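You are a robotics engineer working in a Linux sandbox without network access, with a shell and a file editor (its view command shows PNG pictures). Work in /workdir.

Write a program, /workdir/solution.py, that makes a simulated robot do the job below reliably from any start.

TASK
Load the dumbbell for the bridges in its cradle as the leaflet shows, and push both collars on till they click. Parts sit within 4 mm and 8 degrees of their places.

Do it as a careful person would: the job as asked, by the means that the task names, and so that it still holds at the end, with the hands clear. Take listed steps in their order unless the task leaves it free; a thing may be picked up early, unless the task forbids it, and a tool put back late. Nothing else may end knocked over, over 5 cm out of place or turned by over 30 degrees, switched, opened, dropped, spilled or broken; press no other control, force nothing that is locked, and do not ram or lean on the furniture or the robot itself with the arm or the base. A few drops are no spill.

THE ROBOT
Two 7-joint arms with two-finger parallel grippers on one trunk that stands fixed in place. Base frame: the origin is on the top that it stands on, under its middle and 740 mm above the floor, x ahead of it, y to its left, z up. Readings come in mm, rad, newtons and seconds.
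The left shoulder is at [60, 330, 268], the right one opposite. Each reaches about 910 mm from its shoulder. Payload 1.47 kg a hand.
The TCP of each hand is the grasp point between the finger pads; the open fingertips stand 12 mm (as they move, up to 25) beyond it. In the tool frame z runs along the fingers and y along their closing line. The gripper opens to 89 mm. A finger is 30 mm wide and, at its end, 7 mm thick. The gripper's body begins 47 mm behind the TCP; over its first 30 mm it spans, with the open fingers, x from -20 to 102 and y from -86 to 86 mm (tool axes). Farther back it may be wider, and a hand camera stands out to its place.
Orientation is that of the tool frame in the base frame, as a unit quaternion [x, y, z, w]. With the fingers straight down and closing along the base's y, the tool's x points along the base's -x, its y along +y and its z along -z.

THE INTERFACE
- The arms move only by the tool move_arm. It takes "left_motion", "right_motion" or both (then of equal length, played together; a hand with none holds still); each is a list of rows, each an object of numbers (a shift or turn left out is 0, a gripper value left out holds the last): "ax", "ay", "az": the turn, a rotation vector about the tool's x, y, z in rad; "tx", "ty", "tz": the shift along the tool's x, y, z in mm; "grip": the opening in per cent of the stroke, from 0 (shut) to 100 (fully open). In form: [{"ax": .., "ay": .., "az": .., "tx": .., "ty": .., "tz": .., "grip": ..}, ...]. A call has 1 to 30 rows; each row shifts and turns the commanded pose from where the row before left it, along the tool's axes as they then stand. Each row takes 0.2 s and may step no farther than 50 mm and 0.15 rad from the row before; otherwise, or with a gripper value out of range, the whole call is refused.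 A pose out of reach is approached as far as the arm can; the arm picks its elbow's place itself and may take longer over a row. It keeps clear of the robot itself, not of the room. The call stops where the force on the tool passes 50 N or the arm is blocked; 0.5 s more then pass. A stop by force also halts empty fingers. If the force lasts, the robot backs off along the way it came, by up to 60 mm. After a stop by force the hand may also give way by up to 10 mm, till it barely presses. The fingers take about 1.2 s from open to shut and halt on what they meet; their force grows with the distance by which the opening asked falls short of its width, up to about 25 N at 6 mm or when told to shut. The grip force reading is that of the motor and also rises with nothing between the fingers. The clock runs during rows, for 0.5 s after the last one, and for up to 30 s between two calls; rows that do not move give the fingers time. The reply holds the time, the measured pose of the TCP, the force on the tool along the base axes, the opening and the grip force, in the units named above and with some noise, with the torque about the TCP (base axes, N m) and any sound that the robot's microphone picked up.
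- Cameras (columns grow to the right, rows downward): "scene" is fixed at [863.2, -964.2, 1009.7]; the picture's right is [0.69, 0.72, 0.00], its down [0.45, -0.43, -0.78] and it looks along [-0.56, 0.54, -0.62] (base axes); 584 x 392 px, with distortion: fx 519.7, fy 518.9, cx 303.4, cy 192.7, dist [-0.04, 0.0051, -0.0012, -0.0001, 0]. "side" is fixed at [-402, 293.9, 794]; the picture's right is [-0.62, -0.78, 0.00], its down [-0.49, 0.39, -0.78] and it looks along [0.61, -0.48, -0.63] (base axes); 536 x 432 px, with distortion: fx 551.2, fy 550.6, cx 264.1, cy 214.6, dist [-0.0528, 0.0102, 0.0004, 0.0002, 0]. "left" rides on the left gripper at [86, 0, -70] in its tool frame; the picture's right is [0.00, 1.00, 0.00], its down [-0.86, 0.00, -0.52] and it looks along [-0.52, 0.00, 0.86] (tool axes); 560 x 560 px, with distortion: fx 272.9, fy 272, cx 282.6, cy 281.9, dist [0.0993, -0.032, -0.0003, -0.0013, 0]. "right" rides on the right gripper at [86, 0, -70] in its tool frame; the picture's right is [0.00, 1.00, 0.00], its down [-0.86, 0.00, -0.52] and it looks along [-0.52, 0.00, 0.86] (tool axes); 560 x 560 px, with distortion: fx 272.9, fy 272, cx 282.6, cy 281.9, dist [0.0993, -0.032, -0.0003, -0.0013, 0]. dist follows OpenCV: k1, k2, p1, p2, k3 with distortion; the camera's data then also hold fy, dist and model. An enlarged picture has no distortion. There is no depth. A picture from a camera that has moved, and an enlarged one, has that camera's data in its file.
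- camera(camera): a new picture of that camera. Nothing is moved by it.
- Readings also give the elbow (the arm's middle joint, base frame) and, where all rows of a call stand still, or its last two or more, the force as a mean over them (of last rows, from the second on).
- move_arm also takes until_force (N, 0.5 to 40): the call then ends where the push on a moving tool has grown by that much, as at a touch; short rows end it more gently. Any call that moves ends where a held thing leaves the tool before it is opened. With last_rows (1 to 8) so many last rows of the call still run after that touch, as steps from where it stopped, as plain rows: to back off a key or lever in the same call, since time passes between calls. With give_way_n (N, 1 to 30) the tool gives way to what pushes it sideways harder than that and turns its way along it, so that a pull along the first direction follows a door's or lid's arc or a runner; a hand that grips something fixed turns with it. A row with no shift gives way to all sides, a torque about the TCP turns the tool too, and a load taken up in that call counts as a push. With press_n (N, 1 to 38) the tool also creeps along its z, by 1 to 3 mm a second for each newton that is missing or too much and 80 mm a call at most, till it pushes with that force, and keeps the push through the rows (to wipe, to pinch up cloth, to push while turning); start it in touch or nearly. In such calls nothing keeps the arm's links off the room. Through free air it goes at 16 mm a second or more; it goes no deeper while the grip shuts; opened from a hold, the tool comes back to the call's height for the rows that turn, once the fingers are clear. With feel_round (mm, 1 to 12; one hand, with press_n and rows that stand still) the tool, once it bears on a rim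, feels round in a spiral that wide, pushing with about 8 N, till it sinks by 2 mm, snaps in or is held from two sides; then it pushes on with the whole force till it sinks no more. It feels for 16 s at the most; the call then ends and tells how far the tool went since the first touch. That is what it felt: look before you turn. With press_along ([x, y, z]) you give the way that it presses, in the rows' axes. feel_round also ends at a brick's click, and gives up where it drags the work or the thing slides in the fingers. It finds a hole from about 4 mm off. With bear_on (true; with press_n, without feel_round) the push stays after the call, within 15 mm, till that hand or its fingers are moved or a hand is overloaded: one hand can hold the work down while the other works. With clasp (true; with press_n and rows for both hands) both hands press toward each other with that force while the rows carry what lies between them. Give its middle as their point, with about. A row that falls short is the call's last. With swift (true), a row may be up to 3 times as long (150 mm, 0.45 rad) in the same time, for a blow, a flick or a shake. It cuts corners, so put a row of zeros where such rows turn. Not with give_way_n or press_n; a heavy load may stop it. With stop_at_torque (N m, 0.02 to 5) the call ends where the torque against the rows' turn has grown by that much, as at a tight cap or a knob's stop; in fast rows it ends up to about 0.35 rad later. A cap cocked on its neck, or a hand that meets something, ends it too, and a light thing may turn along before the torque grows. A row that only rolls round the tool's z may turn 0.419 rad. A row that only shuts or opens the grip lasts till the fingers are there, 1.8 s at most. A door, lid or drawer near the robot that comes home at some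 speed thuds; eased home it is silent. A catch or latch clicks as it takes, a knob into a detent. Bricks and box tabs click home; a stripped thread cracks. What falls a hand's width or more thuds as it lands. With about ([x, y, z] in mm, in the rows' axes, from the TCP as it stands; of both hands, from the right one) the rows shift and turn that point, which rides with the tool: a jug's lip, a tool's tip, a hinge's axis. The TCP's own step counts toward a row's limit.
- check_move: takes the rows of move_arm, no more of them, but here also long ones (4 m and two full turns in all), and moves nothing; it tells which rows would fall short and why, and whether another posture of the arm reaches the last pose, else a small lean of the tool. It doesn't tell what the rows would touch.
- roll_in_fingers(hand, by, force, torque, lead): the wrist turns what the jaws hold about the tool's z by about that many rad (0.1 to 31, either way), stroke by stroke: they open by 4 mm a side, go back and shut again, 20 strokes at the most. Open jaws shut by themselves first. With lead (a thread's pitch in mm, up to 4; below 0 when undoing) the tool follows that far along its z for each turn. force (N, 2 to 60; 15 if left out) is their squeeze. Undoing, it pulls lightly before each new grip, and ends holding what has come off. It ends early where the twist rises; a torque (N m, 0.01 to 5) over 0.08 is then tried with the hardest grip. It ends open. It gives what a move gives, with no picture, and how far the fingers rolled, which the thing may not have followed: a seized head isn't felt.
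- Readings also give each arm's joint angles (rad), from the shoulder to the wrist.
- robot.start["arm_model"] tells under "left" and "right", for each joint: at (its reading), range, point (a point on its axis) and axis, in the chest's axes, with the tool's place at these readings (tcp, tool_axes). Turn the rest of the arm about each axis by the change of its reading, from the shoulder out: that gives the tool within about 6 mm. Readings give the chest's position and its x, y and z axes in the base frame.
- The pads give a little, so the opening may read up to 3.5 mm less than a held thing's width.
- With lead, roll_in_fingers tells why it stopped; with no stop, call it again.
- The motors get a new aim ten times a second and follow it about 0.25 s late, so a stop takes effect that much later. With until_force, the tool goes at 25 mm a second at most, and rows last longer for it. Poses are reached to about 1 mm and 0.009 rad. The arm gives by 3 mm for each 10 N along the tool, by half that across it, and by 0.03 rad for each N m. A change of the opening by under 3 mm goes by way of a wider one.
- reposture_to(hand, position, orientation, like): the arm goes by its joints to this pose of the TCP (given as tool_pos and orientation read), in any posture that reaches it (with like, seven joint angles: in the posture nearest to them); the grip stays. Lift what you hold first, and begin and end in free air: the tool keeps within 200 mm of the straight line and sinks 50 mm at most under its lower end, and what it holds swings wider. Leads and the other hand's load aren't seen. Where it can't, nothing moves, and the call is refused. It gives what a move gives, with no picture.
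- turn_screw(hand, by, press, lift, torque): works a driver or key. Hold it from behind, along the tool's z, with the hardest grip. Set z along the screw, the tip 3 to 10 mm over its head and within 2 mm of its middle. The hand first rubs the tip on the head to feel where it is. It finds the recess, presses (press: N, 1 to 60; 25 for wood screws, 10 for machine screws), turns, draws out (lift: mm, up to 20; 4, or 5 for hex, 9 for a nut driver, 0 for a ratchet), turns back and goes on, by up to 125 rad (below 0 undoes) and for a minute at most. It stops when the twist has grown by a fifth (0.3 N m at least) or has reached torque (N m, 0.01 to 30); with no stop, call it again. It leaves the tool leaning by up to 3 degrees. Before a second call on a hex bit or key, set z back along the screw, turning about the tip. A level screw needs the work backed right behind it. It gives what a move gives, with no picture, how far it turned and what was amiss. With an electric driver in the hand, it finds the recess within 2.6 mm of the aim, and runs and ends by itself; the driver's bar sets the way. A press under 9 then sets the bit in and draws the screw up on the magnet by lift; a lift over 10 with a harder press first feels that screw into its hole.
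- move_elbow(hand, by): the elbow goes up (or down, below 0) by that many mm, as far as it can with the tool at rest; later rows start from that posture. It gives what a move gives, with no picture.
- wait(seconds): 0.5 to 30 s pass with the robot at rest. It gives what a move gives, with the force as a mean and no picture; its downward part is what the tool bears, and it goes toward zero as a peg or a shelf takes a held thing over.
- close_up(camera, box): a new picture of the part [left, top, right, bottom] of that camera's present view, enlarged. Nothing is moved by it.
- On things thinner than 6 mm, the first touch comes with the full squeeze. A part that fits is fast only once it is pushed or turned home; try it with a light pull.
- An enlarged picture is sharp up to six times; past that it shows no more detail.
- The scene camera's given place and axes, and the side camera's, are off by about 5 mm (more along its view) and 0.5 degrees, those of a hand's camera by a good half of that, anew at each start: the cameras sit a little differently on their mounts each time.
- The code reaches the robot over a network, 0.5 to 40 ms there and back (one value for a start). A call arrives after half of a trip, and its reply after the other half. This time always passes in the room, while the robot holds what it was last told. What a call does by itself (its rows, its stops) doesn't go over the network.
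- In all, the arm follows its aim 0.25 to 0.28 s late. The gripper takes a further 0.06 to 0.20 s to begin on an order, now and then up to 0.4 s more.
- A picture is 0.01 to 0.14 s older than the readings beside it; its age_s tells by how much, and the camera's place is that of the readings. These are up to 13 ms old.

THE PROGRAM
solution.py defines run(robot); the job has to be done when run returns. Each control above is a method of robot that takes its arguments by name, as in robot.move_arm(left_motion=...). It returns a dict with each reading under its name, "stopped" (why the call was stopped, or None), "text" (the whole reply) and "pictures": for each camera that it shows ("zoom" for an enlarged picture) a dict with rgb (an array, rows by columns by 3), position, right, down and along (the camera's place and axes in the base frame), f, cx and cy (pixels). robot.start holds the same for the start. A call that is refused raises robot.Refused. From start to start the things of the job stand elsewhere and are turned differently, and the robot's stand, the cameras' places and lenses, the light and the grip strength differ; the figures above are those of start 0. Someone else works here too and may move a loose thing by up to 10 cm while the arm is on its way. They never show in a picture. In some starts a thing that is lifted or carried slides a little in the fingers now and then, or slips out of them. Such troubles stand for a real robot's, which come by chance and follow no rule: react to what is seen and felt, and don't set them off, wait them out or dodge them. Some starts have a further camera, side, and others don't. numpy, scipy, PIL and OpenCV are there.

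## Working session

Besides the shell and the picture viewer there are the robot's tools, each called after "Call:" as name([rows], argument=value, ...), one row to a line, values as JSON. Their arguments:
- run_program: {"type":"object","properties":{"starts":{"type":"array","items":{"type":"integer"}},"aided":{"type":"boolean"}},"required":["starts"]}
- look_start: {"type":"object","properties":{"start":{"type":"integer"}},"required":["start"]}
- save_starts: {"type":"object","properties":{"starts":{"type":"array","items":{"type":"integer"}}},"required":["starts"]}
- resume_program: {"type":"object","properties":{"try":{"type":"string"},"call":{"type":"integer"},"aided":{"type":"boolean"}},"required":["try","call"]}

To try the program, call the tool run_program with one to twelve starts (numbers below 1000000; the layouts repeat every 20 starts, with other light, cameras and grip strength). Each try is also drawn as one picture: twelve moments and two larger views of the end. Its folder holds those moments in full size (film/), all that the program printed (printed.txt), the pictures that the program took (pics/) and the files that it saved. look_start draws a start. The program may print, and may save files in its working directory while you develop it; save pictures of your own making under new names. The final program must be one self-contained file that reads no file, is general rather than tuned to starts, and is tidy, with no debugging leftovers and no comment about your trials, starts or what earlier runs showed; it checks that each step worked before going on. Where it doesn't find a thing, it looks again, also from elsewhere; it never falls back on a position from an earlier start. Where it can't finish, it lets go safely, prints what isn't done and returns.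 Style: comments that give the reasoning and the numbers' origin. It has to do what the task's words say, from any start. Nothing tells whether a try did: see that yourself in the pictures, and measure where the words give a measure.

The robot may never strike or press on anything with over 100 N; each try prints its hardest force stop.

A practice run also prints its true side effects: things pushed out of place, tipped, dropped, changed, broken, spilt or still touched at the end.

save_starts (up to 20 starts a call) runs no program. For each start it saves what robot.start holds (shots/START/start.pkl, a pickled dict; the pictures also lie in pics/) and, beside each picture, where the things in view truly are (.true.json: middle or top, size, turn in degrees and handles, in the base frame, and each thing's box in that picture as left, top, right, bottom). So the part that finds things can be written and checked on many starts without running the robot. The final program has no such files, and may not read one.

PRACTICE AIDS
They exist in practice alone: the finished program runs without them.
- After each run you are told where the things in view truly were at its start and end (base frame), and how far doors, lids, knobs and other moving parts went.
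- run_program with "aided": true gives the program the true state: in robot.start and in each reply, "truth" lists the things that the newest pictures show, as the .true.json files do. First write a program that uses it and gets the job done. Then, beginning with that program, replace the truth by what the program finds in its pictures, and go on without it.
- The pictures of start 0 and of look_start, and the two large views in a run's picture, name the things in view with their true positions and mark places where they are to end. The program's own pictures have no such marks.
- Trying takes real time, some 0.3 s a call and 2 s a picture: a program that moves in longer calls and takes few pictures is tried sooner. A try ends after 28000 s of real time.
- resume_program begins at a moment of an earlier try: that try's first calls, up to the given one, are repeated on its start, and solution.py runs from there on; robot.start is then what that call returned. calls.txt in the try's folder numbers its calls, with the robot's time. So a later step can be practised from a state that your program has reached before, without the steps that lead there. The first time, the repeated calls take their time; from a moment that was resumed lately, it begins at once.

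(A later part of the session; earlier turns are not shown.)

```bash
cd /workdir && cat src/c_vision.py src/d_hand.py
```

```text
# ------------------------------------------------------------------------- shapes and pictures
# A shape is a list of convex lumps, each given by its corners in the thing's own frame, in mm.
# The sizes were measured in close pictures.

def prism(corners, y0, y1):
    return np.array([[x, y, z] for x, z in corners for y in (y0, y1)], float)


def slab(half_x, y0, y1, z0, z1):
    return prism([(-half_x, z0), (half_x, z0), (half_x, z1), (-half_x, z1)], y0, y1)


def circle(radius, n=72):
    angles = np.arange(n) * 2 * math.pi / n
    return radius * np.c_[np.cos(angles), np.sin(angles)]


def disc(radius, half, bevel):
    return np.r_[prism(circle(radius), bevel - half, half - bevel),
                 prism(circle(radius - bevel), -half, half)]


CRADLE = [slab(50, -56, 56, 0, 6)]
for _y in ((41.6, 52.9), (-52.9, -41.6)):  # two uprights, each with two horns beside its notch
    CRADLE += [slab(27.7, *_y, 6, 45.8)]
    CRADLE += [prism([(s * 16.2, 45.8), (s * 27.7, 45.8), (s * 27.7, 74.2), (s * 22.2, 74.2),
                      (s * 16.2, 64.7)], *_y) for s in (1, -1)]
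# The bar's dark handle. The shiny flanges at its ends mirror it, so the dark reaches to their tops.
HANDLE = [np.r_[prism(circle(15), -48, 48), prism([(-8, 18), (8, 18)], -56, 56)]]


def darkness(rgb):
    return -np.log(rgb.mean(axis=-1) + 20)


def blueness(rgb):
    return np.log((rgb[..., 2] + 40) / (rgb[..., 0] + 40))


def redness(rgb):
    return np.log((rgb[..., 0] + 40) / (rgb[..., 1] + 40))


class View:
    """An enlarged picture (so without distortion), and where its camera truly stands.

    mount is the camera's error on its mount, in its own axes: a shift in mm, a turn in mrad.
    gain takes the colour cast out.
    """

    def __init__(self, picture, mount, gain=1.0):
        self.rgb = gain * cv2.GaussianBlur(picture["rgb"].astype(np.float32), (0, 0), 0.8)
        self.f, self.centre = picture["f"], np.array([picture["cx"], picture["cy"]])
        self.given_eye = np.array(picture["position"], float)
        self.given_axes = Rotation.from_matrix([picture[k] for k in ("right", "down", "along")]).as_matrix()
        self.remount(mount)

    def remount(self, mount):
        self.mount = mount
        self.eye = self.given_eye + mount[:3] @ self.given_axes
        self.axes = Rotation.from_rotvec(-mount[3:] / 1000).as_matrix() @ self.given_axes

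    def pixels(self, points):
        local = (points - self.eye) @ self.axes.T
        return self.centre + self.f * local[..., :2] / np.maximum(local[..., 2:], 1.0)

    def at_height(self, pixel, z):
        ray = np.r_[(np.asarray(pixel) - self.centre) / self.f, 1] @ self.axes
        return self.eye + ray * (z - self.eye[2]) / min(ray[2], -1e-6)

    def scale(self, point):
        """Pixels to a mm at that point."""
        return self.f / ((point - self.eye) @ self.axes[2])

    @staticmethod
    def sample(image, pixels):
        return ndimage.map_coordinates(image, [pixels[..., 1], pixels[..., 0]], order=1, cval=np.nan)

    def cover(self, shape, p, R, margin):
        """The pixels of a shape, and of margin mm round it."""
        image = np.zeros(self.rgb.shape[:2], np.uint8)
        if (p - self.eye) @ self.axes[2] > 80:  # else it is beside or behind the camera
            for lump in shape:
                hull = cv2.convexHull(self.pixels(p + lump @ R.T).round().astype(np.int32))
                cv2.fillConvexPoly(image, hull, 1)
                cv2.polylines(image, [hull], True, 1, max(1, round(2 * margin * self.scale(p))))
        return image > 0

    def outline(self, shape, p, R):
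        """Points on a shape's silhouette, 2 mm apart (its own frame), and their outward normals."""
        step = 2 * self.scale(p)
        corners = [self.pixels(p + lump @ R.T).astype(np.float32) for lump in shape]
        rings = [cv2.convexHull(c, returnPoints=False)[:, 0] for c in corners]
        points, normals = [], []
        for k, (lump, c, ring) in enumerate(zip(shape, corners, rings)):
            ring = np.r_[ring, ring[0]]
            sides = np.diff(c[ring], axis=0)
            ends = np.r_[0, np.cumsum(np.linalg.norm(sides, axis=1))]
            for s in np.arange(step / 2, ends[-1], step):
                i = np.searchsorted(ends, s) - 1
                part = (s - ends[i]) / (ends[i + 1] - ends[i])
                normal = np.array([sides[i, 1], -sides[i, 0]]) / (ends[i + 1] - ends[i])
                beyond = tuple(map(float, c[ring[i]] + part * sides[i] + step * normal))
                if all(cv2.pointPolygonTest(corners[m][rings[m]], beyond, False) < 0
                       for m in range(len(shape)) if m != k):
                    points.append(lump[ring[i]] * (1 - part) + lump[ring[i + 1]] * part)
                    normals.append(normal)
        return np.reshape(points, (-1, 3)), np.reshape(normals, (-1, 2))

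    def edges(self, shade, pixels, normals, reach):
        """Where the shade falls most steeply along each normal, and by how much it falls there."""
        steps = np.arange(-reach - 3, reach + 3.01, 0.5)
        profile = self.sample(shade, pixels[:, None] + normals[:, None] * steps[:, None])
        fall = np.nan_to_num(-ndimage.gaussian_filter1d(profile, 2.5, axis=1, order=1))[:, 6:-6]
        best, rows = fall.argmax(axis=1), np.arange(len(pixels))
        drop = np.nan_to_num(profile[rows, best] - profile[rows, best + 12])
        return pixels + normals * steps[best + 6][:, None], drop


def fit(views, shape, shade, p, R, doubt, reaches, mount_doubt=np.zeros(6)):
    """Move a shape till its silhouette lies on the edges in the views.

    doubt is how far the first guess may be off: a shift (mm) and a turn (degrees) in the base's
    axes; 0 holds a value fixed. mount_doubt frees the camera's mount too. reaches are the mm
    searched for an edge, round by round. Returns the pose and the share of the outline that fits.
    """
    shades = [shade(view.rgb) for view in views]
    doubt, mount = np.r_[doubt, mount_doubt], views[0].mount
    free = doubt > 0

    def placed(x):
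        change = np.zeros(12)
        change[free] = x * doubt[free]
        if free[6:].any():
            for view in views:
                view.remount(mount + change[6:])
        return p + change[:3], Rotation.from_rotvec(np.radians(change[3:6])).as_matrix() @ R

    def gaps(x, found):
        at, axes = placed(x)
        return np.concatenate([((view.pixels(at + points @ axes.T) - edge) * normals).sum(axis=1)
                               / view.scale(p) for view, points, normals, edge in found])

    x = np.zeros(free.sum())
    trust = 1.2 if free[6:].any() else 0.3  # a view's points share its pose's noise, 0.25 mm
    for reach in reaches:
        at, axes = placed(x)
        found, count = [], 0
        for view, image in zip(views, shades):
            points, normals = view.outline(shape, at, axes)
            edge, drop = view.edges(image, view.pixels(at + points @ axes.T), normals,
                                    max(2, round(reach * view.scale(p))))
            clear = drop > 0.12  # grain and soft shadows stay under this
            found.append((view, points[clear], normals[clear], edge[clear]))
            count += len(points)
        soft = max(0.3, reach / 5)  # wider gaps than this count less and less: they are other edges
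        x = least_squares(lambda x: np.r_[soft * np.arcsinh(gaps(x, found) / soft), trust * x], x).x
    near = max(0.7, 1.0 / views[0].scale(p))  # 0.7 mm, or a pixel in a far picture
    return *placed(x), (np.abs(gaps(x, found)) < near).sum() / max(count, 1)


def search(views, shades, shape, places, turns, solid=True):
    """The place and turn at which a shape stands out best; shades are high where it may be.

    A solid shape must also be so in its middle.
    """
    best = -np.inf, None, None
    cells = np.floor((places[:, :2] - places[:, :2].min(axis=0)) / 64)
    for cell in np.unique(cells, axis=0):  # the silhouette changes little within such a cell
        some = places[(cells == cell).all(axis=1)]
        for R in turns:
            scores = 0
            for view, shade in zip(views, shades):
                points, normals = view.outline(shape, some.mean(axis=0), R)
                pixels = view.pixels(some[:, None] + points[::3] @ R.T)
                across = 4 * view.scale(some[0]) * normals[::3]
                inside, outside = view.sample(shade, pixels - across), view.sample(shade, pixels + across)
                if solid:
                    inside = np.minimum(inside, view.sample(shade, view.pixels(some))[:, None])
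                scores = scores + np.clip(np.nan_to_num(inside - outside), -0.5, 0.5).mean(axis=1)
            if scores.max() > best[0]:
                best = scores.max(), some[scores.argmax()], R
    return best[1:]


def grid(middle, half_x, half_y, half_z=0, step=4):
    ticks = [np.arange(-half, half + 1, step) for half in (half_x, half_y, half_z)]
    return middle + np.stack(np.meshgrid(*ticks), axis=-1).reshape(-1, 3)


class Part:
    """A ring that goes on the bar. Its own y is its axis.

    height is that of its middle when it stands in the rack; held is where its middle is to lie in
    the tool's axes, with the fingers on its faces or across its rim.
    """

    def __init__(self, name, colour, radius, half, bevel, height, held, across):
        self.name, self.colour, self.radius, self.half, self.height = name, colour, radius, half, height
        self.held, self.across = np.array(held, float), across
        self.width = 2 * (radius if across else half)
        self.turn = turn(Z, 90 if across else 0)  # its own axes in the tool's
        self.shape = [disc(radius, half, bevel)]
        self.shade = blueness if colour == "blue" else redness

    def mask(self, rgb):
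        """Its colour, in a picture where the table is a grey of 140.

        There the wooden racks reach a redness of 0.2, orange lies at 0.3 to 0.55 and red beyond;
        glints on steel reach a blueness of 0.45, and the blue plates lie above 0.65.
        """
        red, blue = redness(rgb), blueness(rgb)
        if self.colour == "blue":
            return blue > 0.55
        is_red = (red > 0.5) & (red > -0.72 * blue)
        if self.colour == "red":
            return is_red
        return (red > 0.27) & (blue < -0.55) & ~ndimage.binary_dilation(is_red, iterations=3)

    def spots(self, view, z, hidden=False):
        """The middles of the patches of its colour and of about its size, taken to be at height z."""
        mask = ndimage.binary_closing(self.mask(view.rgb) & ~np.asarray(hidden), iterations=2)
        labels = ndimage.label(mask)[0]
        found = []
        for i, (rows, columns) in enumerate(ndimage.find_objects(labels), 1):
            p = view.at_height([(columns.start + columns.stop - 1) / 2, (rows.start + rows.stop - 1) / 2], z)
            area = (labels[rows, columns] == i).sum() / view.scale(p) ** 2
            if area > 1.5 * self.radius * self.half:  # edge-on it covers 4 x radius x half
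                found.append(p)
        return found

    def patch(self, view, near):
        """Its colour as a shade for a search, blurred by 2 mm to bridge the search's steps."""
        return ndimage.gaussian_filter(0.5 * self.mask(view.rgb), 2 * view.scale(near))

    def locate(self, views, hidden, near):
        """Its pose, however it stands or lies within 30 mm of near, and the share of outline that fits."""
        shades = [np.where(known, np.nan, self.patch(view, near)) for view, known in zip(views, hidden)]
        turns = [turn(Z, yaw) @ turn(X, 90 - tilt)  # about 16 degrees apart
                 for tilt, count, span in ((0, 1, 360), (20, 8, 360), (40, 15, 360), (58, 20, 360),
                                           (74, 22, 360), (90, 12, 180))
                 for yaw in np.arange(count) * span / count]
        p = np.r_[near[:2], 35]
        for half, step in ((30, 6), (9, 3)):
            p, R = search(views, shades, self.shape, grid(p, half, half, half, step), turns, solid=False)
        # A collar looks much the same at many tilts, so lying flat is always tried as well.
        fits = [fit(views, self.shape, self.shade, *guess, [5, 5, 5, 10, 10, 10], [7, 5, 3, 2, 1.5, 1.5])
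                for guess in ((p, R), (np.r_[p[:2], self.half], turns[0]))]
        p, R, share = max(fits, key=lambda found: found[2])
        sunk = min((p + self.shape[0] @ R.T)[:, 2].min(), 0)  # nothing lies lower than the table
        return p - sunk * Z, R, share

    def depth(self, held):
        """How far the fingertips reach onto it: past a plate's rim, or past a collar's widest."""
        return fingertip(self.width) - held[2] + (0 if self.across else self.radius)


# A plate is held by its faces, so high that the fingertips (25 mm past the TCP) pass 5 mm clear of
# the sleeve. A collar is held across its rim, as deep as the rack's top lets the fingertips go.
LARGE = Part("large plate", "blue", 48, 5.5, 1.8, height=53, held=(9, 0, 43), across=False)
SMALL = Part("small plate", "orange", 38, 4.5, 1.0, height=43, held=(9, 0, 43), across=False)
COLLAR = Part("collar", "red", 22, 10, 2.3, height=37, held=(0, 0, 12.5), across=True)


class Hand(Arm):
    """An arm with the camera on its gripper."""

    def __init__(self, robot, name):
        super().__init__(robot, name)
        self.mount, self.gain = np.zeros(6), 1.0
        self.lens = View(robot.start["pictures"][name], self.mount)
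        self.lens_pose = self.p, self.R
        self.trail = []  # the poses by which what it holds came from its place
        self.tried = []  # the grips chosen since it last carried something

    def look(self, point=None, radius=0.0):
        """A picture taken at rest: the whole view, or radius mm round a point."""
        self.feel()
        size = min(self.lens.rgb.shape[:2])
        middle, half = np.full(2, size / 2), size / 2
        if point is not None:
            p, R = self.lens_pose
            point = p + R @ self.R.T @ (point - self.p)  # where the first picture would show it
            half = np.clip(abs(radius * self.lens.scale(point)), size / 12, size / 2)
            middle = np.clip(self.lens.pixels(point), half, size - half)
        box = [int(v) for v in (*(middle - half), *(middle + half))]
        return View(self.robot.close_up(camera=self.name, box=box)["pictures"]["zoom"], self.mount, self.gain)

    def where(self, point):
        return self.p + self.R @ point

    def has_tried(self, p, R):
        """Whether it has failed with a grip within 15 mm and 20 degrees of this one."""
        return any(np.linalg.norm(p - at) < 15 and np.linalg.norm(rotvec(axes.T @ R)) < 0.35
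                   for at, axes in self.tried)

    def holds(self, width):
        """The pads give, so the opening reads up to 3.5 mm under the width that it holds."""
        return width - 4.5 < self.width < width + 2

    def check_hold(self, width):
        if not self.holds(width):
            self.trail = []
            raise Again("it slipped out of the fingers")

    def reach_in(self, p, back=40):
        """Come along the fingers to p, the last part gently."""
        forward = self.aim[1][:, 2]
        self.line(p - back * forward)
        self.settle(p - back * forward)
        if not self.shift(back * forward, step=6, touch=8) and (p - self.p) @ forward > 4:
            raise Again("the fingers met something on their way in")

    def take(self, p, width):
        """Bring the TCP to p and close on a thing that wide."""
        self.reach_in(p)
        self.trail = [(self.p, self.aim[1])]
        self.open_to(0)
        if not self.holds(width):
            self.trail = []
            raise Again("the fingers did not close on it")

    def carry(self, width, p, R=None):
        arrived = self.line(p, R, step=5, touch=20)  # well over the weight that comes on in lifting
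        self.check_hold(width)
        if not arrived and np.linalg.norm(p - self.p) > 10:
            raise Again("the way was blocked")
        self.trail.append((self.p, self.aim[1]))
        self.tried = []

    def release(self, opening, back):
        self.trail = []
        self.open_to(opening)
        self.shift(-back * self.R[:, 2], step=15)

    def rise(self):
        """Up from the table, the longer part by the joints: in rows the elbow would swing out."""
        self.shift(30 * Z, step=6)
        self.travel([*self.aim[0][:2], 190], self.aim[1])

    def let_go(self):
        """Put back what it holds by the way that it came, and get clear."""
        for p, R in reversed(self.trail):
            if self.line(self.aim[0] + p - self.p, R, step=5, touch=8):
                self.settle(p)
        self.release(self.width + 10, 90 if self.p[2] < 180 else 0)
```

```bash
cd /workdir && cat src/e_station.py
```

```text
# ------------------------------------------------------------------------------- the station

TIP = 131.0  # the sleeves end this far from the bar's middle
PLAY = 2.3  # the flanges stand this far outside the cradle's uprights, so the bar can slide
AXIS_HEIGHT = 61.5  # the notches' floor and the handle's radius
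BAR_HEIGHT = 20.5  # of its axis when it lies on its flanges
PEDESTAL = 80.0  # at the bar's height an arm's pedestal is solid this far out (felt; it looks slimmer)


def fingertip(opening):
    """How far the fingertips stand beyond the TCP: 25 mm when shut, 12 when open."""
    return 25 - 13 * (min(opening, 89) / 89) ** 1.7


def gripper(opening):
    """Points on the fingers, the body, the camera and the wrist, in the tool's axes."""
    tip, half = fingertip(opening), opening / 2
    points = []
    for back in np.linspace(0, tip + 47, 9):  # a finger is 7 mm thick at its end, and grows
        thick = np.interp(back, [0, 25, 70], [7, 14, 42])
        points += [(x, side * (half + t), tip - back) for x in (-15, 0, 15) for side in (1, -1)
                   for t in (0, thick / 2, thick)]
    points += [(x, y, z) for x in (-20, 20) for y in np.linspace(-1, 1, 11) * (42 + half) for z in (-47, -77)]
    points += [(x, y, z) for x, z in ((45, -47), (75, -47), (102, -47), (117, -70), (110, -100))
               for y in (-25, -8, 8, 25)]
    points += [(x, y, -77) for x, y in circle(40, 12)]
    points += [(x, y, z) for x, y in circle(48, 12) for z in range(-100, -281, -30)]
    return np.array(points, float)


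def straddles(axis):
    """Tool axes with the fingers on the faces of a standing ring, leant in its plane; none if it lies."""
    if abs(axis[2]) > 0.85:  # it leans by more than 58 degrees
        return []
    down = unit(axis[2] * axis - Z)
    return [np.c_[np.cross(y, z), y, z] for lean in range(-48, 49, 3)
            for y in (axis, -axis) for z in [turn(axis, lean) @ down]]


def spans(part, p, turned, lean, cant=0):
    """TCP poses with the fingers across the rim of a lying ring.

    The wrist leans away from the camera by lean, and toward one of the fingers by cant.
    """
    if part is LARGE:  # it is wider than the jaws open
        return []
    level, low = align(Z, turned[:, 1] * np.sign(turned[2, 1])), -np.sign(lean)
    corner = [15 * low, 0, fingertip(2 * part.radius)]  # the fingers' lowest; it goes 1.5 mm over the support
    return [(p + flat @ [3 * low, 0, part.half - 1.5] - R @ corner, R) for yaw in range(0, 360, 10)
            for flat in [level @ attitude(yaw)] for R in [flat @ turn(X, cant) @ turn(Y, lean)]]


def sweep(points, poses):
    """Where points of the tool pass in straight moves through these poses, after the first."""
    return np.concatenate([p0 + part * (p1 - p0) + points @ between(R0, R1, part).T
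                           for (p0, R0), (p1, R1) in zip(poses, poses[1:])
                           for part in np.linspace(0, 1, 13)[1:]])


class Station:
    """The cradle's frame (x toward the leaflet, y along the bar), and what stands round it."""

    def __init__(self, origin, axes, pedestals):
        self.origin, self.axes, self.pedestals = origin, axes, pedestals
        self.stock, self.loaded = [], []  # (part, its middle): in the racks, and on the bar
        self.rack_ends = {}  # for each side, the x of the rack's middle and how far out it begins
        mast = self.local(np.zeros(3))  # the robot's own, at the base frame's origin
        self.boxes = [((-50, -56, 0), (50, 56, 10)), ((-28, -53, 0), (28, 53, 75)),  # the cradle, screws and all
                      (mast + (-48, -48, 0), mast + (48, 48, 65)),  # the mast's foot, bracket and pole
                      (mast + (-110, -26, 65), mast + (79, 26, 116)), (mast + (-30, -30, 0), mast + (30, 30, 999))]

    def place(self, x, y, z):
        return self.origin + self.axes @ [x, y, z]

    def local(self, p):
        return (p - self.origin) @ self.axes

    def on_axis(self, hand, along):
        return self.place(0, hand.side * along, AXIS_HEIGHT)

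    def along(self, hand, point):
        """How far out along the bar a point of the tool is, on that hand's side."""
        return hand.side * self.local(hand.where(point))[1]

    def outward(self, hand):
        return hand.side * self.axes[:, 1]

    def pose(self, yaw, lean=0.0):
        return self.axes @ attitude(yaw, lean)

    def room(self, hand):
        """The gap between that arm's pedestal and a large plate held just before the sleeve's end."""
        rim = self.on_axis(hand, TIP + 2 * LARGE.half) - LARGE.radius * self.axes[:, 0]
        return np.linalg.norm((rim - hand.linkage.shoulder)[:2]) - PEDESTAL

    def add_bar(self):
        self.boxes += [((-21, -66, 41), (21, 66, 82)), ((-13, -TIP - PLAY, 49), (13, TIP + PLAY, 74))]

    def add_rack(self, side, stock):
        """A rack is 100 mm wide and 24 high, and ends 21 mm past its first and last slot."""
        self.stock += stock
        x, y, _ = self.local(np.array([p for _, p in stock])).T
        self.boxes.append(((np.median(x) - 52, y.min() - 23, 0), (np.median(x) + 52, y.max() + 23, 24)))
        self.rack_ends[side] = np.median(x), np.abs(y).min() - 21

    def clearance(self, points):
        """How far the points stay from everything there, in mm; below 0 if one is inside."""
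        local = self.local(points)
        x, y, z = local.T
        # The leaflet's foot is 185 mm or more before the cradle; it leans back by 36 degrees.
        gaps = [z, np.maximum.reduce([0.81 * (185 + 0.725 * z - x), np.abs(y) - 245, z - 268])]
        gaps += [np.maximum(low - local, local - high).max(axis=1) for low, high in self.boxes]
        for part, middle in self.stock + self.loaded:
            x, y, z = (local - self.local(middle)).T
            gaps.append(np.maximum(np.hypot(x, z) - part.radius, np.abs(y) - part.half) - 2)
        for pedestal in self.pedestals:  # higher up it is a column, 65 mm with the robot's own margin
            gaps.append(np.linalg.norm(points - [*pedestal[:2], AXIS_HEIGHT], axis=1) - PEDESTAL)
            gaps.append(np.linalg.norm((points - pedestal)[:, :2], axis=1) - 65)
        return np.min(gaps)

    def known(self, view, part):
        """The pixels of such parts whose places are known."""
        covers = [view.cover(part.shape, p, self.axes, 4) for other, p in self.stock + self.loaded if other is part]
        return np.any(covers + [np.zeros(view.rgb.shape[:2], bool)], axis=0)

    def best_grip(self, hand, grips, opening, usual, onward=(), carried=False):
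        """Of these TCP poses, the untried one nearest to the usual turn that has room; None if none has.

        onward are shifts from the grip, for which there must be room too. What is to be carried
        goes on in rows, to the usual turn over the open table.
        """
        def poses(p, R):
            return [(p + shift, R) for shift in (-80 * R[:, 2], 0, *onward)]

        def cost(p, R):
            room = self.clearance(sweep(gripper(opening), poses(p, R)))
            # With its wrist (250 mm behind the TCP) within 205 mm of the pedestal's axis, the arm
            # folds into itself; and the last joint's travel ends where the camera points back.
            cramped = 205 - np.linalg.norm((p - 250 * R[:, 2] - hand.linkage.shoulder)[:2])
            if room < -2 or cramped > 15 or min(R[0, 0], between(R, usual, 0.5)[0, 0]) < -0.5:
                return np.inf
            return math.degrees(np.linalg.norm(rotvec(usual.T @ R))) + 5 * max(cramped, 0) + 12 * max(2 - room, 0)

        costs = np.array([np.inf if hand.has_tried(*grip) else cost(*grip) for grip in grips])
        ranked = [grips[i] for i in np.argsort(costs)[:12] if np.isfinite(costs[i])]
        after = [(self.place(115, hand.side * 150, 110), usual)] if carried else []
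        for grip in ranked:
            if hand.linkage.passes(poses(*grip) + after):
                hand.tried.append(grip)
                return grip
        return None

    def low_way(self, hand, points, end):
        """The hand's lowest way to over a pose that leaves these points of the tool 14 mm of room.

        What slips out on a low way does not fall far.
        """
        (p0, R0), (p1, R1) = hand.aim, end
        ways = [[(p0 + rise * up / up[2], R0), (np.r_[p1[:2], max(p0[2] + rise, p1[2])], R1)]
                for rise in range(16, 161, 4) for up in (Z, -R0[:, 2])]
        touching = min(self.clearance(p0 + points @ R0.T), 0)  # a thing at rest touches its support

        def room(way):
            return (min(self.clearance(sweep(points, way)), 14)
                    + min(self.clearance(sweep(points, [hand.aim, way[0]])) - touching + 1, 0))

        ways.sort(key=room, reverse=True)
        return next((way for way in ways if room(way) > 2 and hand.linkage.follows(hand.q, *way[0]) == 1), ways[0])
```

```bash
cd /workdir && sed -n 1,290p src/f_job.py
```

```text
# ----------------------------------------------------------------------------------- the job
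# The leaflet's steps 3 to 6, with each part's place along the bar in mm from its middle: the
# plates rest against the flange (it ends at 64) and one another, and the collar's catch follows.

STEPS = [(LARGE, 70.0), (LARGE, 81.0), (SMALL, 91.0), (COLLAR, 106.5)]
TRIES = 10  # standing a fallen part up again takes up to three of them


class Job:
    def __init__(self, robot):
        self.robot = robot
        self.left, self.right = self.hands = [Hand(robot, "left"), Hand(robot, "right")]
        self.station = None
        self.missing = ["the bar"] + [f"the {hand.name} {part.name} at {home:.0f} mm"
                                      for part, home in STEPS for hand in self.hands]

    def park(self, hand):
        """Over its own rack: clear of the other hand, and with the whole side in view."""
        hand.travel(self.station.place(175, hand.side * 250, 260), self.station.pose(180, 10))

    # ------------------------------------------------------------------ step 1: the cradle

    def find_cradle(self):
        for hand in self.hands:  # the leaflet stands 265 mm high
            hand.line([*hand.p[:2], max(hand.p[2], 380)])
        self.right.travel([300, -480, 330], attitude(180, 10))
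        for x, y in ((240, -60), (240, 90), (250, -170), (330, -60)):
            self.left.travel([x, y, 330], attitude(180))
            view = self.left.look()
            p, R = search([view], [darkness(view.rgb)], CRADLE, grid(np.array([x - 70, y, 0]), 100, 240),
                          [turn(Z, yaw) for yaw in (-8, 0, 8)])
            p, R, share = fit([view], CRADLE, darkness, p, R, [8, 8, 0, 0, 0, 5], [6, 3, 2])
            if share > 0.6:
                break
        else:
            raise Trouble("the cradle was not found")
        pedestals = [hand.linkage.shoulder for hand in self.hands]
        self.station = Station(p, R, pedestals)
        places, turns = zip(*[self.calibrate(hand) for hand in self.hands])
        self.station = Station(np.mean(places, axis=0), between(*turns, 0.5), pedestals)
        for hand in self.hands:
            if self.station.room(hand) < -10:
                raise Trouble(f"the {hand.name} arm's pedestal leaves no room to put plates on the bar")
            self.take_stock(hand)

    def calibrate(self, hand):
        """See the cradle from three sides: that tells its place from the camera's mounting error."""
        station = self.station
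        hand.open_to(60)
        for lift in (0, 25):
            views = []
            for yaw, lean, at in ((90, 12, (65, -20, 190)), (180, 5, (45, 0, 170)), (270, 12, (65, 20, 190))):
                hand.travel(station.place(*at) + lift * Z, station.pose(yaw, lean))
                views.append(hand.look(station.place(0, 0, 30), 95))
            p, R, share = fit(views, CRADLE, darkness, station.origin, station.axes, [6, 6, 0, 0, 0, 2],
                              [9, 6, 4, 2, 1.5, 1.5], mount_doubt=[2, 2, 4, 4, 4, 4])
            if share > 0.7:
                hand.mount = views[0].mount
                self.park(hand)
                return p, R
        raise Trouble(f"the {hand.name} camera does not make out the cradle")

    def take_stock(self, hand):
        """Learn the table's colour in this camera, and what stands in this side's rack."""
        station = self.station
        view = hand.look()
        table = view.pixels(grid(station.place(70, hand.side * 200, 0), 110, 220))
        hand.gain = 140 / np.array([np.nanmedian(view.sample(view.rgb[..., c], table)) for c in range(3)])
        view.rgb *= hand.gain
        # Past x = 190 are the pictures on the leaflet.
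        stock = [(part, p) for part in (LARGE, SMALL, COLLAR) for p in part.spots(view, part.height)
                 if 60 < station.local(p)[0] < 190 and 0 < hand.side * station.local(p)[1] < 400]
        if stock:
            station.add_rack(hand.side, stock)

    # --------------------------------------------------------------------- step 2: the bar

    def find_bar(self, hand):
        """Ends over the bar; returns its middle."""
        station = self.station
        places = grid(station.place(115, 0, BAR_HEIGHT), 80, 150)  # between cradle, leaflet and racks
        for y in (0, 110, -110):
            hand.travel(station.place(115, y, 330), station.pose(180))
            view = hand.look()
            p, R = search([view], [darkness(view.rgb)], HANDLE, places, [turn(Z, yaw) for yaw in range(-90, 90, 6)])
            p, R, share = fit([view], HANDLE, darkness, p, R, [6, 6, 0, 0, 0, 6], [5, 3, 2])
            if share < 0.6:
                continue
            hand.travel(p + 130 * Z, R @ attitude(90))
            seen, R, share = fit([hand.look(p, 140)], HANDLE, darkness, p, R, [6, 6, 0, 0, 0, 6], [5, 3, 2, 1.5])
            enough = 0.65 if station.local(p)[0] > 85 else 0.35  # against the dark cradle one side is lost
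            if share < enough or np.linalg.norm(seen - p) > 5:
                raise Again("the bar is no longer where it was")
            hand.line(seen + 110 * Z, R @ attitude(90))
            return seen
        # Slipped into the cradle, the dark handle doesn't show at all; the fingers will tell.
        R = station.pose(90, 10)
        hand.travel(station.on_axis(hand, 0) - 110 * R[:, 2], R)
        return station.on_axis(hand, 0)

    @staticmethod
    def bar_in_hand(hand, held):
        """The bar's middle in the tool's axes, from where the handle meets the nearer flange.

        The pads fix all but its slide along its length, which is the tool's x.
        """
        corner = held + [56, 0, -BAR_HEIGHT]
        view = hand.look(hand.where(corner), 35)
        line = corner + np.outer(np.arange(-15, 15.1, 0.25), X)
        shade = np.mean([view.sample(darkness(view.rgb), view.pixels(hand.p + (line + y * Y) @ hand.R.T))
                         for y in range(-5, 6)], axis=0)
        # The first step to the light counts, for the flange's far edge glints as well.
        lighter = np.flatnonzero(shade[:-6] - shade[6:] > 0.25)
        if not len(lighter) or np.ptp(shade[:lighter[0] + 1]) > 0.3:
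            return None
        return held + line[lighter[0] + 5] - corner

    def seat_bar(self, hand):
        station = self.station
        seat, R = station.on_axis(hand, 0), station.pose(90, 10)  # leaning keeps the wrist off the mast
        over = seat + 42 * Z  # there the flanges pass 8 mm over the horns
        hand.open_to(46)
        p, square = self.find_bar(hand), hand.aim[1]
        # With the TCP 9 mm over the axis, the fingertips stay off the table. Close beside the
        # cradle, the hand has to lean away from the horns, and to grip higher.
        grips = [(p - height * leant[:, 2], leant) for lean in range(-30, 31, 5)
                 for leant in [square @ turn(X, lean)] for height in (9, 15)]
        at, leant = station.best_grip(hand, grips, 46, square) or (p - 15 * square[:, 2], square)
        hand.line(at - 75 * leant[:, 2], leant)
        for _ in range(4):
            hand.take(at, 30)
            held = self.bar_in_hand(hand, hand.R.T @ (p - hand.p) * [1, 0, 1])
            if held is None:
                raise Again("the handle is not gripped in its middle")
            if np.linalg.norm(hand.where(held) - seat) < PLAY + 1.7:
                return hand.release(42, 110)
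            hand.carry(30, hand.aim[0] + (over - p)[2] * Z)
            if p[2] < 40:  # come in square, so that the flanges pass outside the uprights
                hand.carry(30, over + 70 * station.axes[:, 0] - R @ held, R)
            hand.carry(30, over - R @ held, R)
            hand.settle(over, held)
            hand.shift(-52 * Z, step=4, touch=6)
            hand.feel()
            hand.check_hold(30)
            if hand.where(held)[2] < AXIS_HEIGHT + 4:
                return hand.release(42, 110)
            # Either it has sunk in the fingers, or a flange sits on the horns. A new grip tells which.
            hand.release(46, 20)
            p, at = seat, seat - 9 * R[:, 2]
        raise Again("the bar does not go down into the cradle")

    # ------------------------------------------------------- steps 3 to 6: finding a part

    def find_stray(self, hand, part):
        """The middle and turn of such a part that is neither in stock nor loaded, however it lies."""
        station, tried = self.station, []
        for x, y in ((175, 250), (175, 90), (110, 180), (175, -90), (175, 370)):
            hand.travel(station.place(x, hand.side * y, 260), station.pose(180, 10))
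            view = hand.look()
            spots = part.spots(view, 30, station.known(view, part))
            for spot in sorted(spots, key=lambda p: np.linalg.norm(p - station.place(90, hand.side * 190, 30))):
                x, y, _ = station.local(spot)
                if not (-130 < x < 200 and -200 < hand.side * y < 430) or any(
                        np.linalg.norm(spot - other) < 15 for other in tried):
                    continue
                tried.append(spot)
                views = []
                for yaw in (90, 180, 270):  # two pictures leave open which way a ring tilts
                    R = station.pose(yaw, 10)
                    hand.travel(station.place(np.clip(x, 110, 150), y, 200) + 35 * R[:, 0] * [1, 1, 0], R)
                    views.append(hand.look(spot, part.radius + 55))
                p, R, share = part.locate(views, [station.known(view, part) for view in views], spot)
                if share > 0.45:
                    return p, R
        raise Trouble(f"no {part.name} is to be found on the {hand.name} side")

    def confirm(self, hand, part, p, turned, grip):
        """Look from 75 mm before the grip till the part is where the grip expects it; returns its middle."""
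        offset, R = grip[0] - p, grip[1]
        for _ in range(3):
            hand.travel(p + offset - 75 * R[:, 2], R)
            view = hand.look(p, part.radius + 25)
            # One picture tells little of the distance, so the height stays as it is known.
            seen, _, share = fit([view], part.shape, part.shade, p, turned, [8, 8, 0, 0, 0, 3], [9, 5, 3, 1.5, 1.5])
            if share < 0.45:
                break
            if np.linalg.norm(seen - p) < 4:
                return seen
            p = seen
        raise Again(f"the {part.name} is not where it seemed to be")

    @staticmethod
    def part_in_hand(hand, part, held):
        """The part's middle in the tool's axes, as the camera sees it now: it may have slid."""
        view = hand.look(hand.where(held), part.radius + 26)
        hand.check_hold(part.width)
        p, R = hand.where(held), hand.R @ part.turn
        places = p + grid(8 * Z, 12, 0, 16, step=2) @ hand.R.T
        seen, _ = search([view], [part.patch(view, p)], part.shape, places, [R], solid=False)
        fits = [fit([view], part.shape, part.shade, guess, R, [6, 6, 6, 0, 0, 0], [7, 5, 3, 1.5, 1.5])
                for guess in (p, seen)]
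        seen, _, share = max(fits, key=lambda found: found[2])
        if share < 0.45 and not part.across:  # a plate that is square in the fingers fits by 0.65 or more
            raise Again("it is askew in the fingers")
        # Slides go downward. The fingers hide some of it, and the room behind it may be of its
        # colour, so a rise or a small change is more likely an error of the fit.
        if share < 0.45 or seen[2] > p[2] - 2:
            return held
        held = hand.R.T @ (seen - hand.p) * [1, 0, 1]
        if part.depth(held) < 0.6 * part.depth(part.held):
            raise Again("it slid down to the fingertips")
        return held

    # ------------------------------------------------------- steps 3 to 6: loading a part

    def usual(self, hand, part, lean):
        """The tool's turn with the part held square to the bar; a collar's puts the camera outboard."""
        return self.station.pose(180 + 90 * hand.side if part is COLLAR else 180, lean)

    def pick(self, hand, part, p, turned):
        """Grip a standing or leaning part; returns its middle in the tool's axes, or None if there's no way."""
        grips = [(p - R @ part.turn.T @ part.held, R @ part.turn.T) for R in straddles(turned[:, 1])]
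        opening, lean = (56, 6) if part is COLLAR else (30, 12)
        grip = self.station.best_grip(hand, grips, opening, self.usual(hand, part, lean), carried=True)
        if grip is None:
            return None
        hand.open_to(opening)
        p = self.confirm(hand, part, p, turned, grip)
        hand.take(p - grip[1] @ part.held, part.width)
        return hand.R.T @ (p - hand.p) * [1, 0, 1]

    def bring(self, hand, part, held):
        """Carry the part to before the sleeve's end, from the front; returns how it is held, and the turn."""
        station = self.station
        # A collar's fingers stand out past its face, and the rear one has to pass the sleeve's end:
        # so a collar comes in on a slant. A plate has to keep off the rack's end instead.
        before = TIP + PLAY + (17 if part.across else part.half + 5)
        R = self.usual(hand, part, 15 if part.across else 12)
        front = station.place(115, hand.side * (before + (16 if part.across else 2)), AXIS_HEIGHT)
        points = np.r_[gripper(part.width), held + part.shape[0][::3] @ part.turn]
        lifted, (stage, R) = station.low_way(hand, points, (front - R @ held, R))
        hand.carry(part.width, *lifted)
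        gripped, held = held, self.part_in_hand(hand, part, held)
        sunk = (hand.R @ (gripped - held))[2]
        if sunk:
            hand.carry(part.width, hand.aim[0] + sunk * Z)
        hand.carry(part.width, stage + sunk * Z, R)
        # From here on, the place to put it back is the open table below.
        hand.trail = [(front + (part.radius - AXIS_HEIGHT) * Z - R @ held, R)]
        held = self.part_in_hand(hand, part, held)
        hand.carry(part.width, front - R @ held)
        R = self.usual(hand, part, self.lean(hand, part))
        hand.carry(part.width, station.on_axis(hand, before) - R @ held, R)
        return held, R

    def lean(self, hand, part):
        """At the sleeve the wrist leans forward, off the mast and, where that is near, off the pedestal."""
        tight = self.station.room(hand) < 35
        if part is COLLAR:
            return 43 if tight else 25
        return 32 if tight else 18

    def thread(self, hand, part, held, R, stop):
        """Slide the held part on till its middle is at stop; returns how far out it is then."""
        station, outward = self.station, self.station.outward(hand)
        start = TIP + PLAY + part.half + 3.5
        aside = np.zeros(3)
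        for attempt in range(9):
            held = self.part_in_hand(hand, part, held)
            before = station.on_axis(hand, start) + aside
            hand.line(before - R @ held, R, step=6)
            hand.settle(before, held)
            rest = hand.feel()
            for _ in range(4):  # the bevels give knocks that end a row, though nothing is in the way
                arrived = hand.shift((stop - station.along(hand, held)) * outward, step=3, touch=10)
                push = hand.feel() - rest
                hand.check_hold(part.width)
                if arrived or push @ outward > 5:
                    break
            if arrived or station.along(hand, held) < TIP - PLAY - part.half - 3:
                return station.along(hand, held)
            hand.shift((start - station.along(hand, held)) * outward, step=4)
            across = push - (push @ outward) * outward
            if np.linalg.norm(across) > 2:  # on a bevel, which pushes it toward the middle
                aside = aside + 1.5 * unit(across)
            else:  # flat on the face: try round about
                aside = station.axes @ turn(Y, 135 * attempt) @ [0, 0, 3 + attempt / 3]
        raise Again(f"the {part.name} does not go on the sleeve")
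```

```bash
cd /workdir && sed -n 290,545p src/f_job.py
```

```text
        raise Again(f"the {part.name} does not go on the sleeve")

    def push_home(self, hand, part, now, home):
        """Push with a finger on either side of the sleeve, so that the part cannot cock and jam."""
        station, outward = self.station, self.station.outward(hand)
        R = self.usual(hand, COLLAR, self.lean(hand, COLLAR))
        reach = part.half + 15.4  # from the part's middle to the TCP: half a finger's width
        start = station.on_axis(hand, now + reach + 7) - 14 * R[:, 2]
        hand.travel(start - 85 * R[:, 2], R)
        hand.open_to(32)
        hand.reach_in(start)

        def gap():
            return station.along(hand, 0 * Z) - reach - home

        missed = hand.shift(-(gap() + PLAY + 4) * outward, step=2.5, touch=7)
        # Where a plate stays out, the bar is off centre; that slides back at 10 to 16 N. The arm gives
        # some 5 mm under such a push, hence the small steps. A collar's catch takes at under 5 N.
        for _ in range(12):
            if missed or (hand.clicked if part is COLLAR else gap() < 0.9) or hand.force @ outward > 24:
                break
            hand.shift(-1.2 * outward)
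        short = gap()
        hand.shift(8 * outward, step=4)
        hand.shift(-90 * R[:, 2], step=15)
        if missed and short < -PLAY - 2:
            raise Again(f"the {part.name} is not on the sleeve")
        if short > PLAY + 1 or part is COLLAR and not hand.clicked:
            raise Again(f"the {part.name} is not home")

    def load(self, hand, part, home, tries):
        station = self.station
        stock = [item for item in station.stock if item[0] is part and hand.side * station.local(item[1])[1] > 0]
        if stock and not tries:
            item = min(stock, key=lambda item: abs(station.local(item[1])[1]))
            station.stock = [other for other in station.stock if other is not item]
            p, turned = item[1], station.axes
        else:
            p, turned = self.find_stray(hand, part)
        x, y, z = station.local(p)
        now = hand.side * y
        if math.hypot(x, z - AXIS_HEIGHT) > 6 or not 0 < now < TIP + PLAY + part.half / 2:
            held = self.pick(hand, part, p, turned)
            if held is None:
                self.rescue(hand, part, p, turned)
                raise Again(f"the {part.name} first had to be moved to where it can be gripped")
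            held, R = self.bring(hand, part, held)
            hand.clicked = False
            # The inner finger and its opening take 20 mm beside a plate, and 9 beside a collar.
            now = self.thread(hand, part, held, R, home + (9.5 if part is COLLAR else 20))
            hand.release(part.width + 8, 60)
        self.push_home(hand, part, now, home)
        station.loaded.append((part, station.on_axis(hand, home)))

    def collar_seen(self, hand):
        """How far out its collar sits, seen edge-on from above; None if it isn't made out."""
        station = self.station
        p = station.on_axis(hand, STEPS[-1][1])
        R = self.usual(hand, LARGE, self.lean(hand, LARGE))
        hand.travel(p - 110 * R[:, 2], R)
        seen, _, share = fit([hand.look(p, 50)], COLLAR.shape, COLLAR.shade, p, station.axes,
                             [2, 8, 2, 0, 0, 0], [9, 5, 3, 1.5])
        self.park(hand)
        return hand.side * station.local(seen)[1] if share > 0.4 else None

    def look_over(self):
        """The bar can slide, so it is the distance between the collars that tells whether both hold."""
        home = STEPS[-1][1]
        for _ in range(3):
            seen = [self.collar_seen(hand) for hand in self.hands]
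            if None in seen:
                return print("Both collars were felt home, but the last look does not make them out.")
            if sum(seen) < 2 * home + 6:  # a catch leaves its collar about 1.5 mm of play
                return
            hand = self.hands[np.argmax(seen)]
            hand.clicked = False
            self.push_home(hand, COLLAR, max(seen), home)
            self.park(hand)
        raise Trouble("a collar does not stay home")

    # ----------------------------------- a part that slipped out, and fell over or rolled away

    def rescue(self, hand, part, p, turned):
        """Bring it to stand in the open, or at least nearer to that, by the first way that there is room for."""
        if not any(way(hand, part, p, turned) for way in (self.pull_out, self.turn_up, self.lift_out, self.drag)):
            raise Trouble(f"the {part.name} is where the fingers have no room")

    def grip_stray(self, hand, part, p, turned, grip, width):
        """Returns the part's middle in the tool's axes."""
        hand.open_to(width + 10)
        seen = self.confirm(hand, part, p, turned, grip)
        hand.take(grip[0] + seen - p, width)
        return hand.R.T @ (seen - hand.p) * [1, 0, 1]

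    @staticmethod
    def set_down(hand, width, p):
        """Put what it holds on the table, which that is to meet with the TCP at about p."""
        hand.carry(width, p + 16 * Z)
        hand.shift(-28 * Z, step=3, touch=3)
        hand.check_hold(width)
        hand.open_to(width + 6)
        hand.feel()  # between the fingers it comes to rest
        hand.release(width + 10, 40)
        hand.rise()

    def move_out(self, hand, part, p, turned, grip, width, spot, R):
        """Take it by a low way to that spot of the open table, and leave it there with the tool turned to R."""
        held = self.grip_stray(hand, part, p, turned, grip, width)
        points = np.r_[gripper(width), held + part.shape[0][::3] @ turned.T @ grip[1]]
        for pose in self.station.low_way(hand, points, (spot - R @ held, R)):
            hand.carry(width, *pose)
        self.set_down(hand, width, spot - R @ held)

    def pull_out(self, hand, part, p, turned):
        """Pinch 12 mm of the rim of a part that stands in a tight spot, and stand it in the open, if there's room."""
        station, width, inside = self.station, 2 * part.half, part.radius - 12
        grips = [(p - R @ [inside * math.sin(angle), 0, inside * math.cos(angle) + fingertip(width)], R)
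                 for R in straddles(turned[:, 1]) for angle in np.radians([-30, -15, 0, 15, 30])]
        R = station.pose(180, 12)
        grip = station.best_grip(hand, grips, width + 10, R, carried=True)
        if grip is not None:
            self.move_out(hand, part, p, turned, grip, width, station.place(110, hand.side * 130, part.radius), R)
        return grip is not None

    def lift_out(self, hand, part, p, turned):
        """Take a part that lies in a tight spot across its rim, and lay it in the open, if there's room."""
        station, width = self.station, 2 * part.radius
        # A collar is tall enough to be gripped 6 mm higher, which leaves room for a cant.
        upper, cants = (p + 6 * Z, (-10, 0, 10)) if part is COLLAR else (p, (0,))
        grips = [grip for lean in (-12, 0, 15, 30) for cant in cants for grip in spans(part, upper, turned, lean, cant)]
        slant = station.pose(180 + 45 * hand.side)  # so turned, the hand fits between the plates and the leaflet
        grip = station.best_grip(hand, grips, width + 10, slant, carried=True)
        if grip is not None:
            R = align(turned[:, 1] * np.sign(turned[2, 1]), Z) @ grip[1]
            R = align(R[:, 0] * [1, 1, 0], slant[:, 0]) @ R
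            self.move_out(hand, part, p, turned, grip, width, station.place(122, hand.side * 75, part.half), R)
        return grip is not None

    def turn_up(self, hand, part, p, turned):
        """Take it across its rim, turn it by a right angle and stand it on the table, if there's room.

        The camera must not come within 60 degrees of pointing down, so the hand begins with the
        wrist leant 25 degrees toward the camera, and ends leant 65 degrees away from it.
        """
        station, width, flat = self.station, 2 * part.radius, self.usual(hand, COLLAR, 0)
        grip = station.best_grip(hand, spans(part, p, turned, -25), width + 10, flat @ turn(Y, -25))
        if grip is None:
            return False
        held = self.grip_stray(hand, part, p, turned, grip, width)
        hand.carry(width, hand.aim[0] + (130 - p[2]) * Z)
        other = self.right if hand is self.left else self.left  # the wrist will lean into its side
        other.travel(station.place(175, other.side * 380, 300), station.pose(180, 10))
        spot, R = station.place(120, hand.side * 110, part.radius), flat @ turn(Y, 65)
        hand.travel(spot + 70 * Z - R @ held, R)
        self.set_down(hand, width, spot - R @ held)
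        hand.travel(spot + 200 * Z, station.pose(180, 10))
        return True

    def drag(self, hand, part, p, turned):
        """With a corner of the fingers in its hole, slide it to before the rack's inner end, if there's room."""
        station, side = self.station, hand.side
        if side not in station.rack_ends or abs(turned[2, 1]) < 0.75:  # the hole may tilt by 41 degrees
            return False
        x, end = station.rack_ends[side]
        x0, y0, _ = station.local(p) * [1, side, 1]
        gap = part.radius + 8
        if x0 < x - 50 and y0 > end - gap:  # from behind the rack it has to go round the corner
            way = [(x - 50 - gap, end), (x - 50 - 0.7 * gap, end - 0.7 * gap), (x - 50, end - gap)]
        else:
            way = [(across, np.clip(y0, gap - end, end - gap)) for across in (x0, x)]
        way.append((x, end - (gap + 6 if part is LARGE else 90)))  # to turn one up takes room for the camera
        way = [station.place(across, side * out, p[2]) for across, out in way]
        # So spread, the corner wedges in the hole 4 mm over the table: it goes 7 or 5 mm deep.
        opening, grips = 11 if part is SMALL else 8, []
        hole = p + (part.half - 4.5) * turned[:, 1] * np.sign(turned[2, 1])
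        for yaw in range(0, 360, 10):
            for lean in (40, -25):
                R = attitude(yaw) @ turn(Y, lean)
                grips.append((hole - R @ [-15 * np.sign(lean), 0, fingertip(opening)], R))
        grip = station.best_grip(hand, grips, opening, station.pose(180), [q - p for q in way])
        if grip is None:
            return False
        hand.open_to(opening)
        hand.travel(grip[0] - 75 * grip[1][:, 2], grip[1])
        hand.reach_in(grip[0])
        hand.shift(-8 * Z, step=2, touch=3)
        for q in way:
            to = np.r_[(q + grip[0] - p)[:2], hand.aim[0][2]]
            if np.linalg.norm(to - hand.aim[0]) > 5:
                hand.line(to, step=3, press=4)
        hand.rise()
        if part is LARGE:
            self.tip_up(hand, part, way[-1])
        return True

    def tip_up(self, hand, part, p):
        """Press the flat plate against the rack's end, and swing its near edge up till it stands there."""
        outward = self.station.outward(hand)
        R = self.station.pose(180 - 90 * hand.side)
        opening = 30  # two fingers apart keep it from rolling aside
        start = np.r_[(p - (part.radius + 15 + 12) * outward)[:2], fingertip(opening) + 2]
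        hand.open_to(opening)
        hand.travel(start + 110 * Z, R)
        hand.reach_in(start)
        hand.settle(start)
        if hand.shift(45 * outward, step=3, touch=10):
            raise Again(f"the {part.name} is not at the rack")
        # The arc round the far edge is 5 mm too tight: the arm's give makes that a push of 12 N,
        # and its friction lifts the edge. The plate's thickness keeps the arc 7 mm off the wall.
        span = part.radius + math.sqrt(part.radius ** 2 - (opening / 2) ** 2)
        foot = hand.aim[0] + span * outward
        for angle in np.radians([0, 10, 20, 30, 45, 60, 75, 90]):
            hand.line(foot - ((span - 5) * math.cos(angle) + 7 * math.sin(angle)) * outward
                      + (span - 5) * math.sin(angle) * Z, step=4)
        hand.rise()  # the fingers end on its top: drawn back, they would pull it over

    # ------------------------------------------------------------------------- the whole

    def attempt(self, hand, name, action):
        for tries in range(TRIES):
            try:
                action(tries)
            except (Again, self.robot.Refused) as why:
                print(f"{name}: {why}")
                hand.let_go()
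            else:
                self.missing.remove(name)
                return self.park(hand)
        raise Trouble(f"{TRIES} attempts at {name} failed")

    def do(self):
        self.find_cradle()
        self.attempt(self.left, "the bar", lambda tries: self.seat_bar(self.left))
        self.station.add_bar()
        hands = list(self.hands)
        for part, home in STEPS:
            for hand in hands:
                self.attempt(hand, f"the {hand.name} {part.name} at {home:.0f} mm",
                             lambda tries: self.load(hand, part, home, tries))
            hands.reverse()
        self.look_over()


def run(robot):
    job = Job(robot)
    try:
        job.do()
        print("The dumbbell is loaded, and both collars clicked.")
    except Exception as why:  # whatever the reason, the hands must end empty and clear
        print(f"Stopped: {why}. Not in place: {', '.join(job.missing) or 'a collar'}.")
        for hand in job.hands:
            hand.let_go()
```

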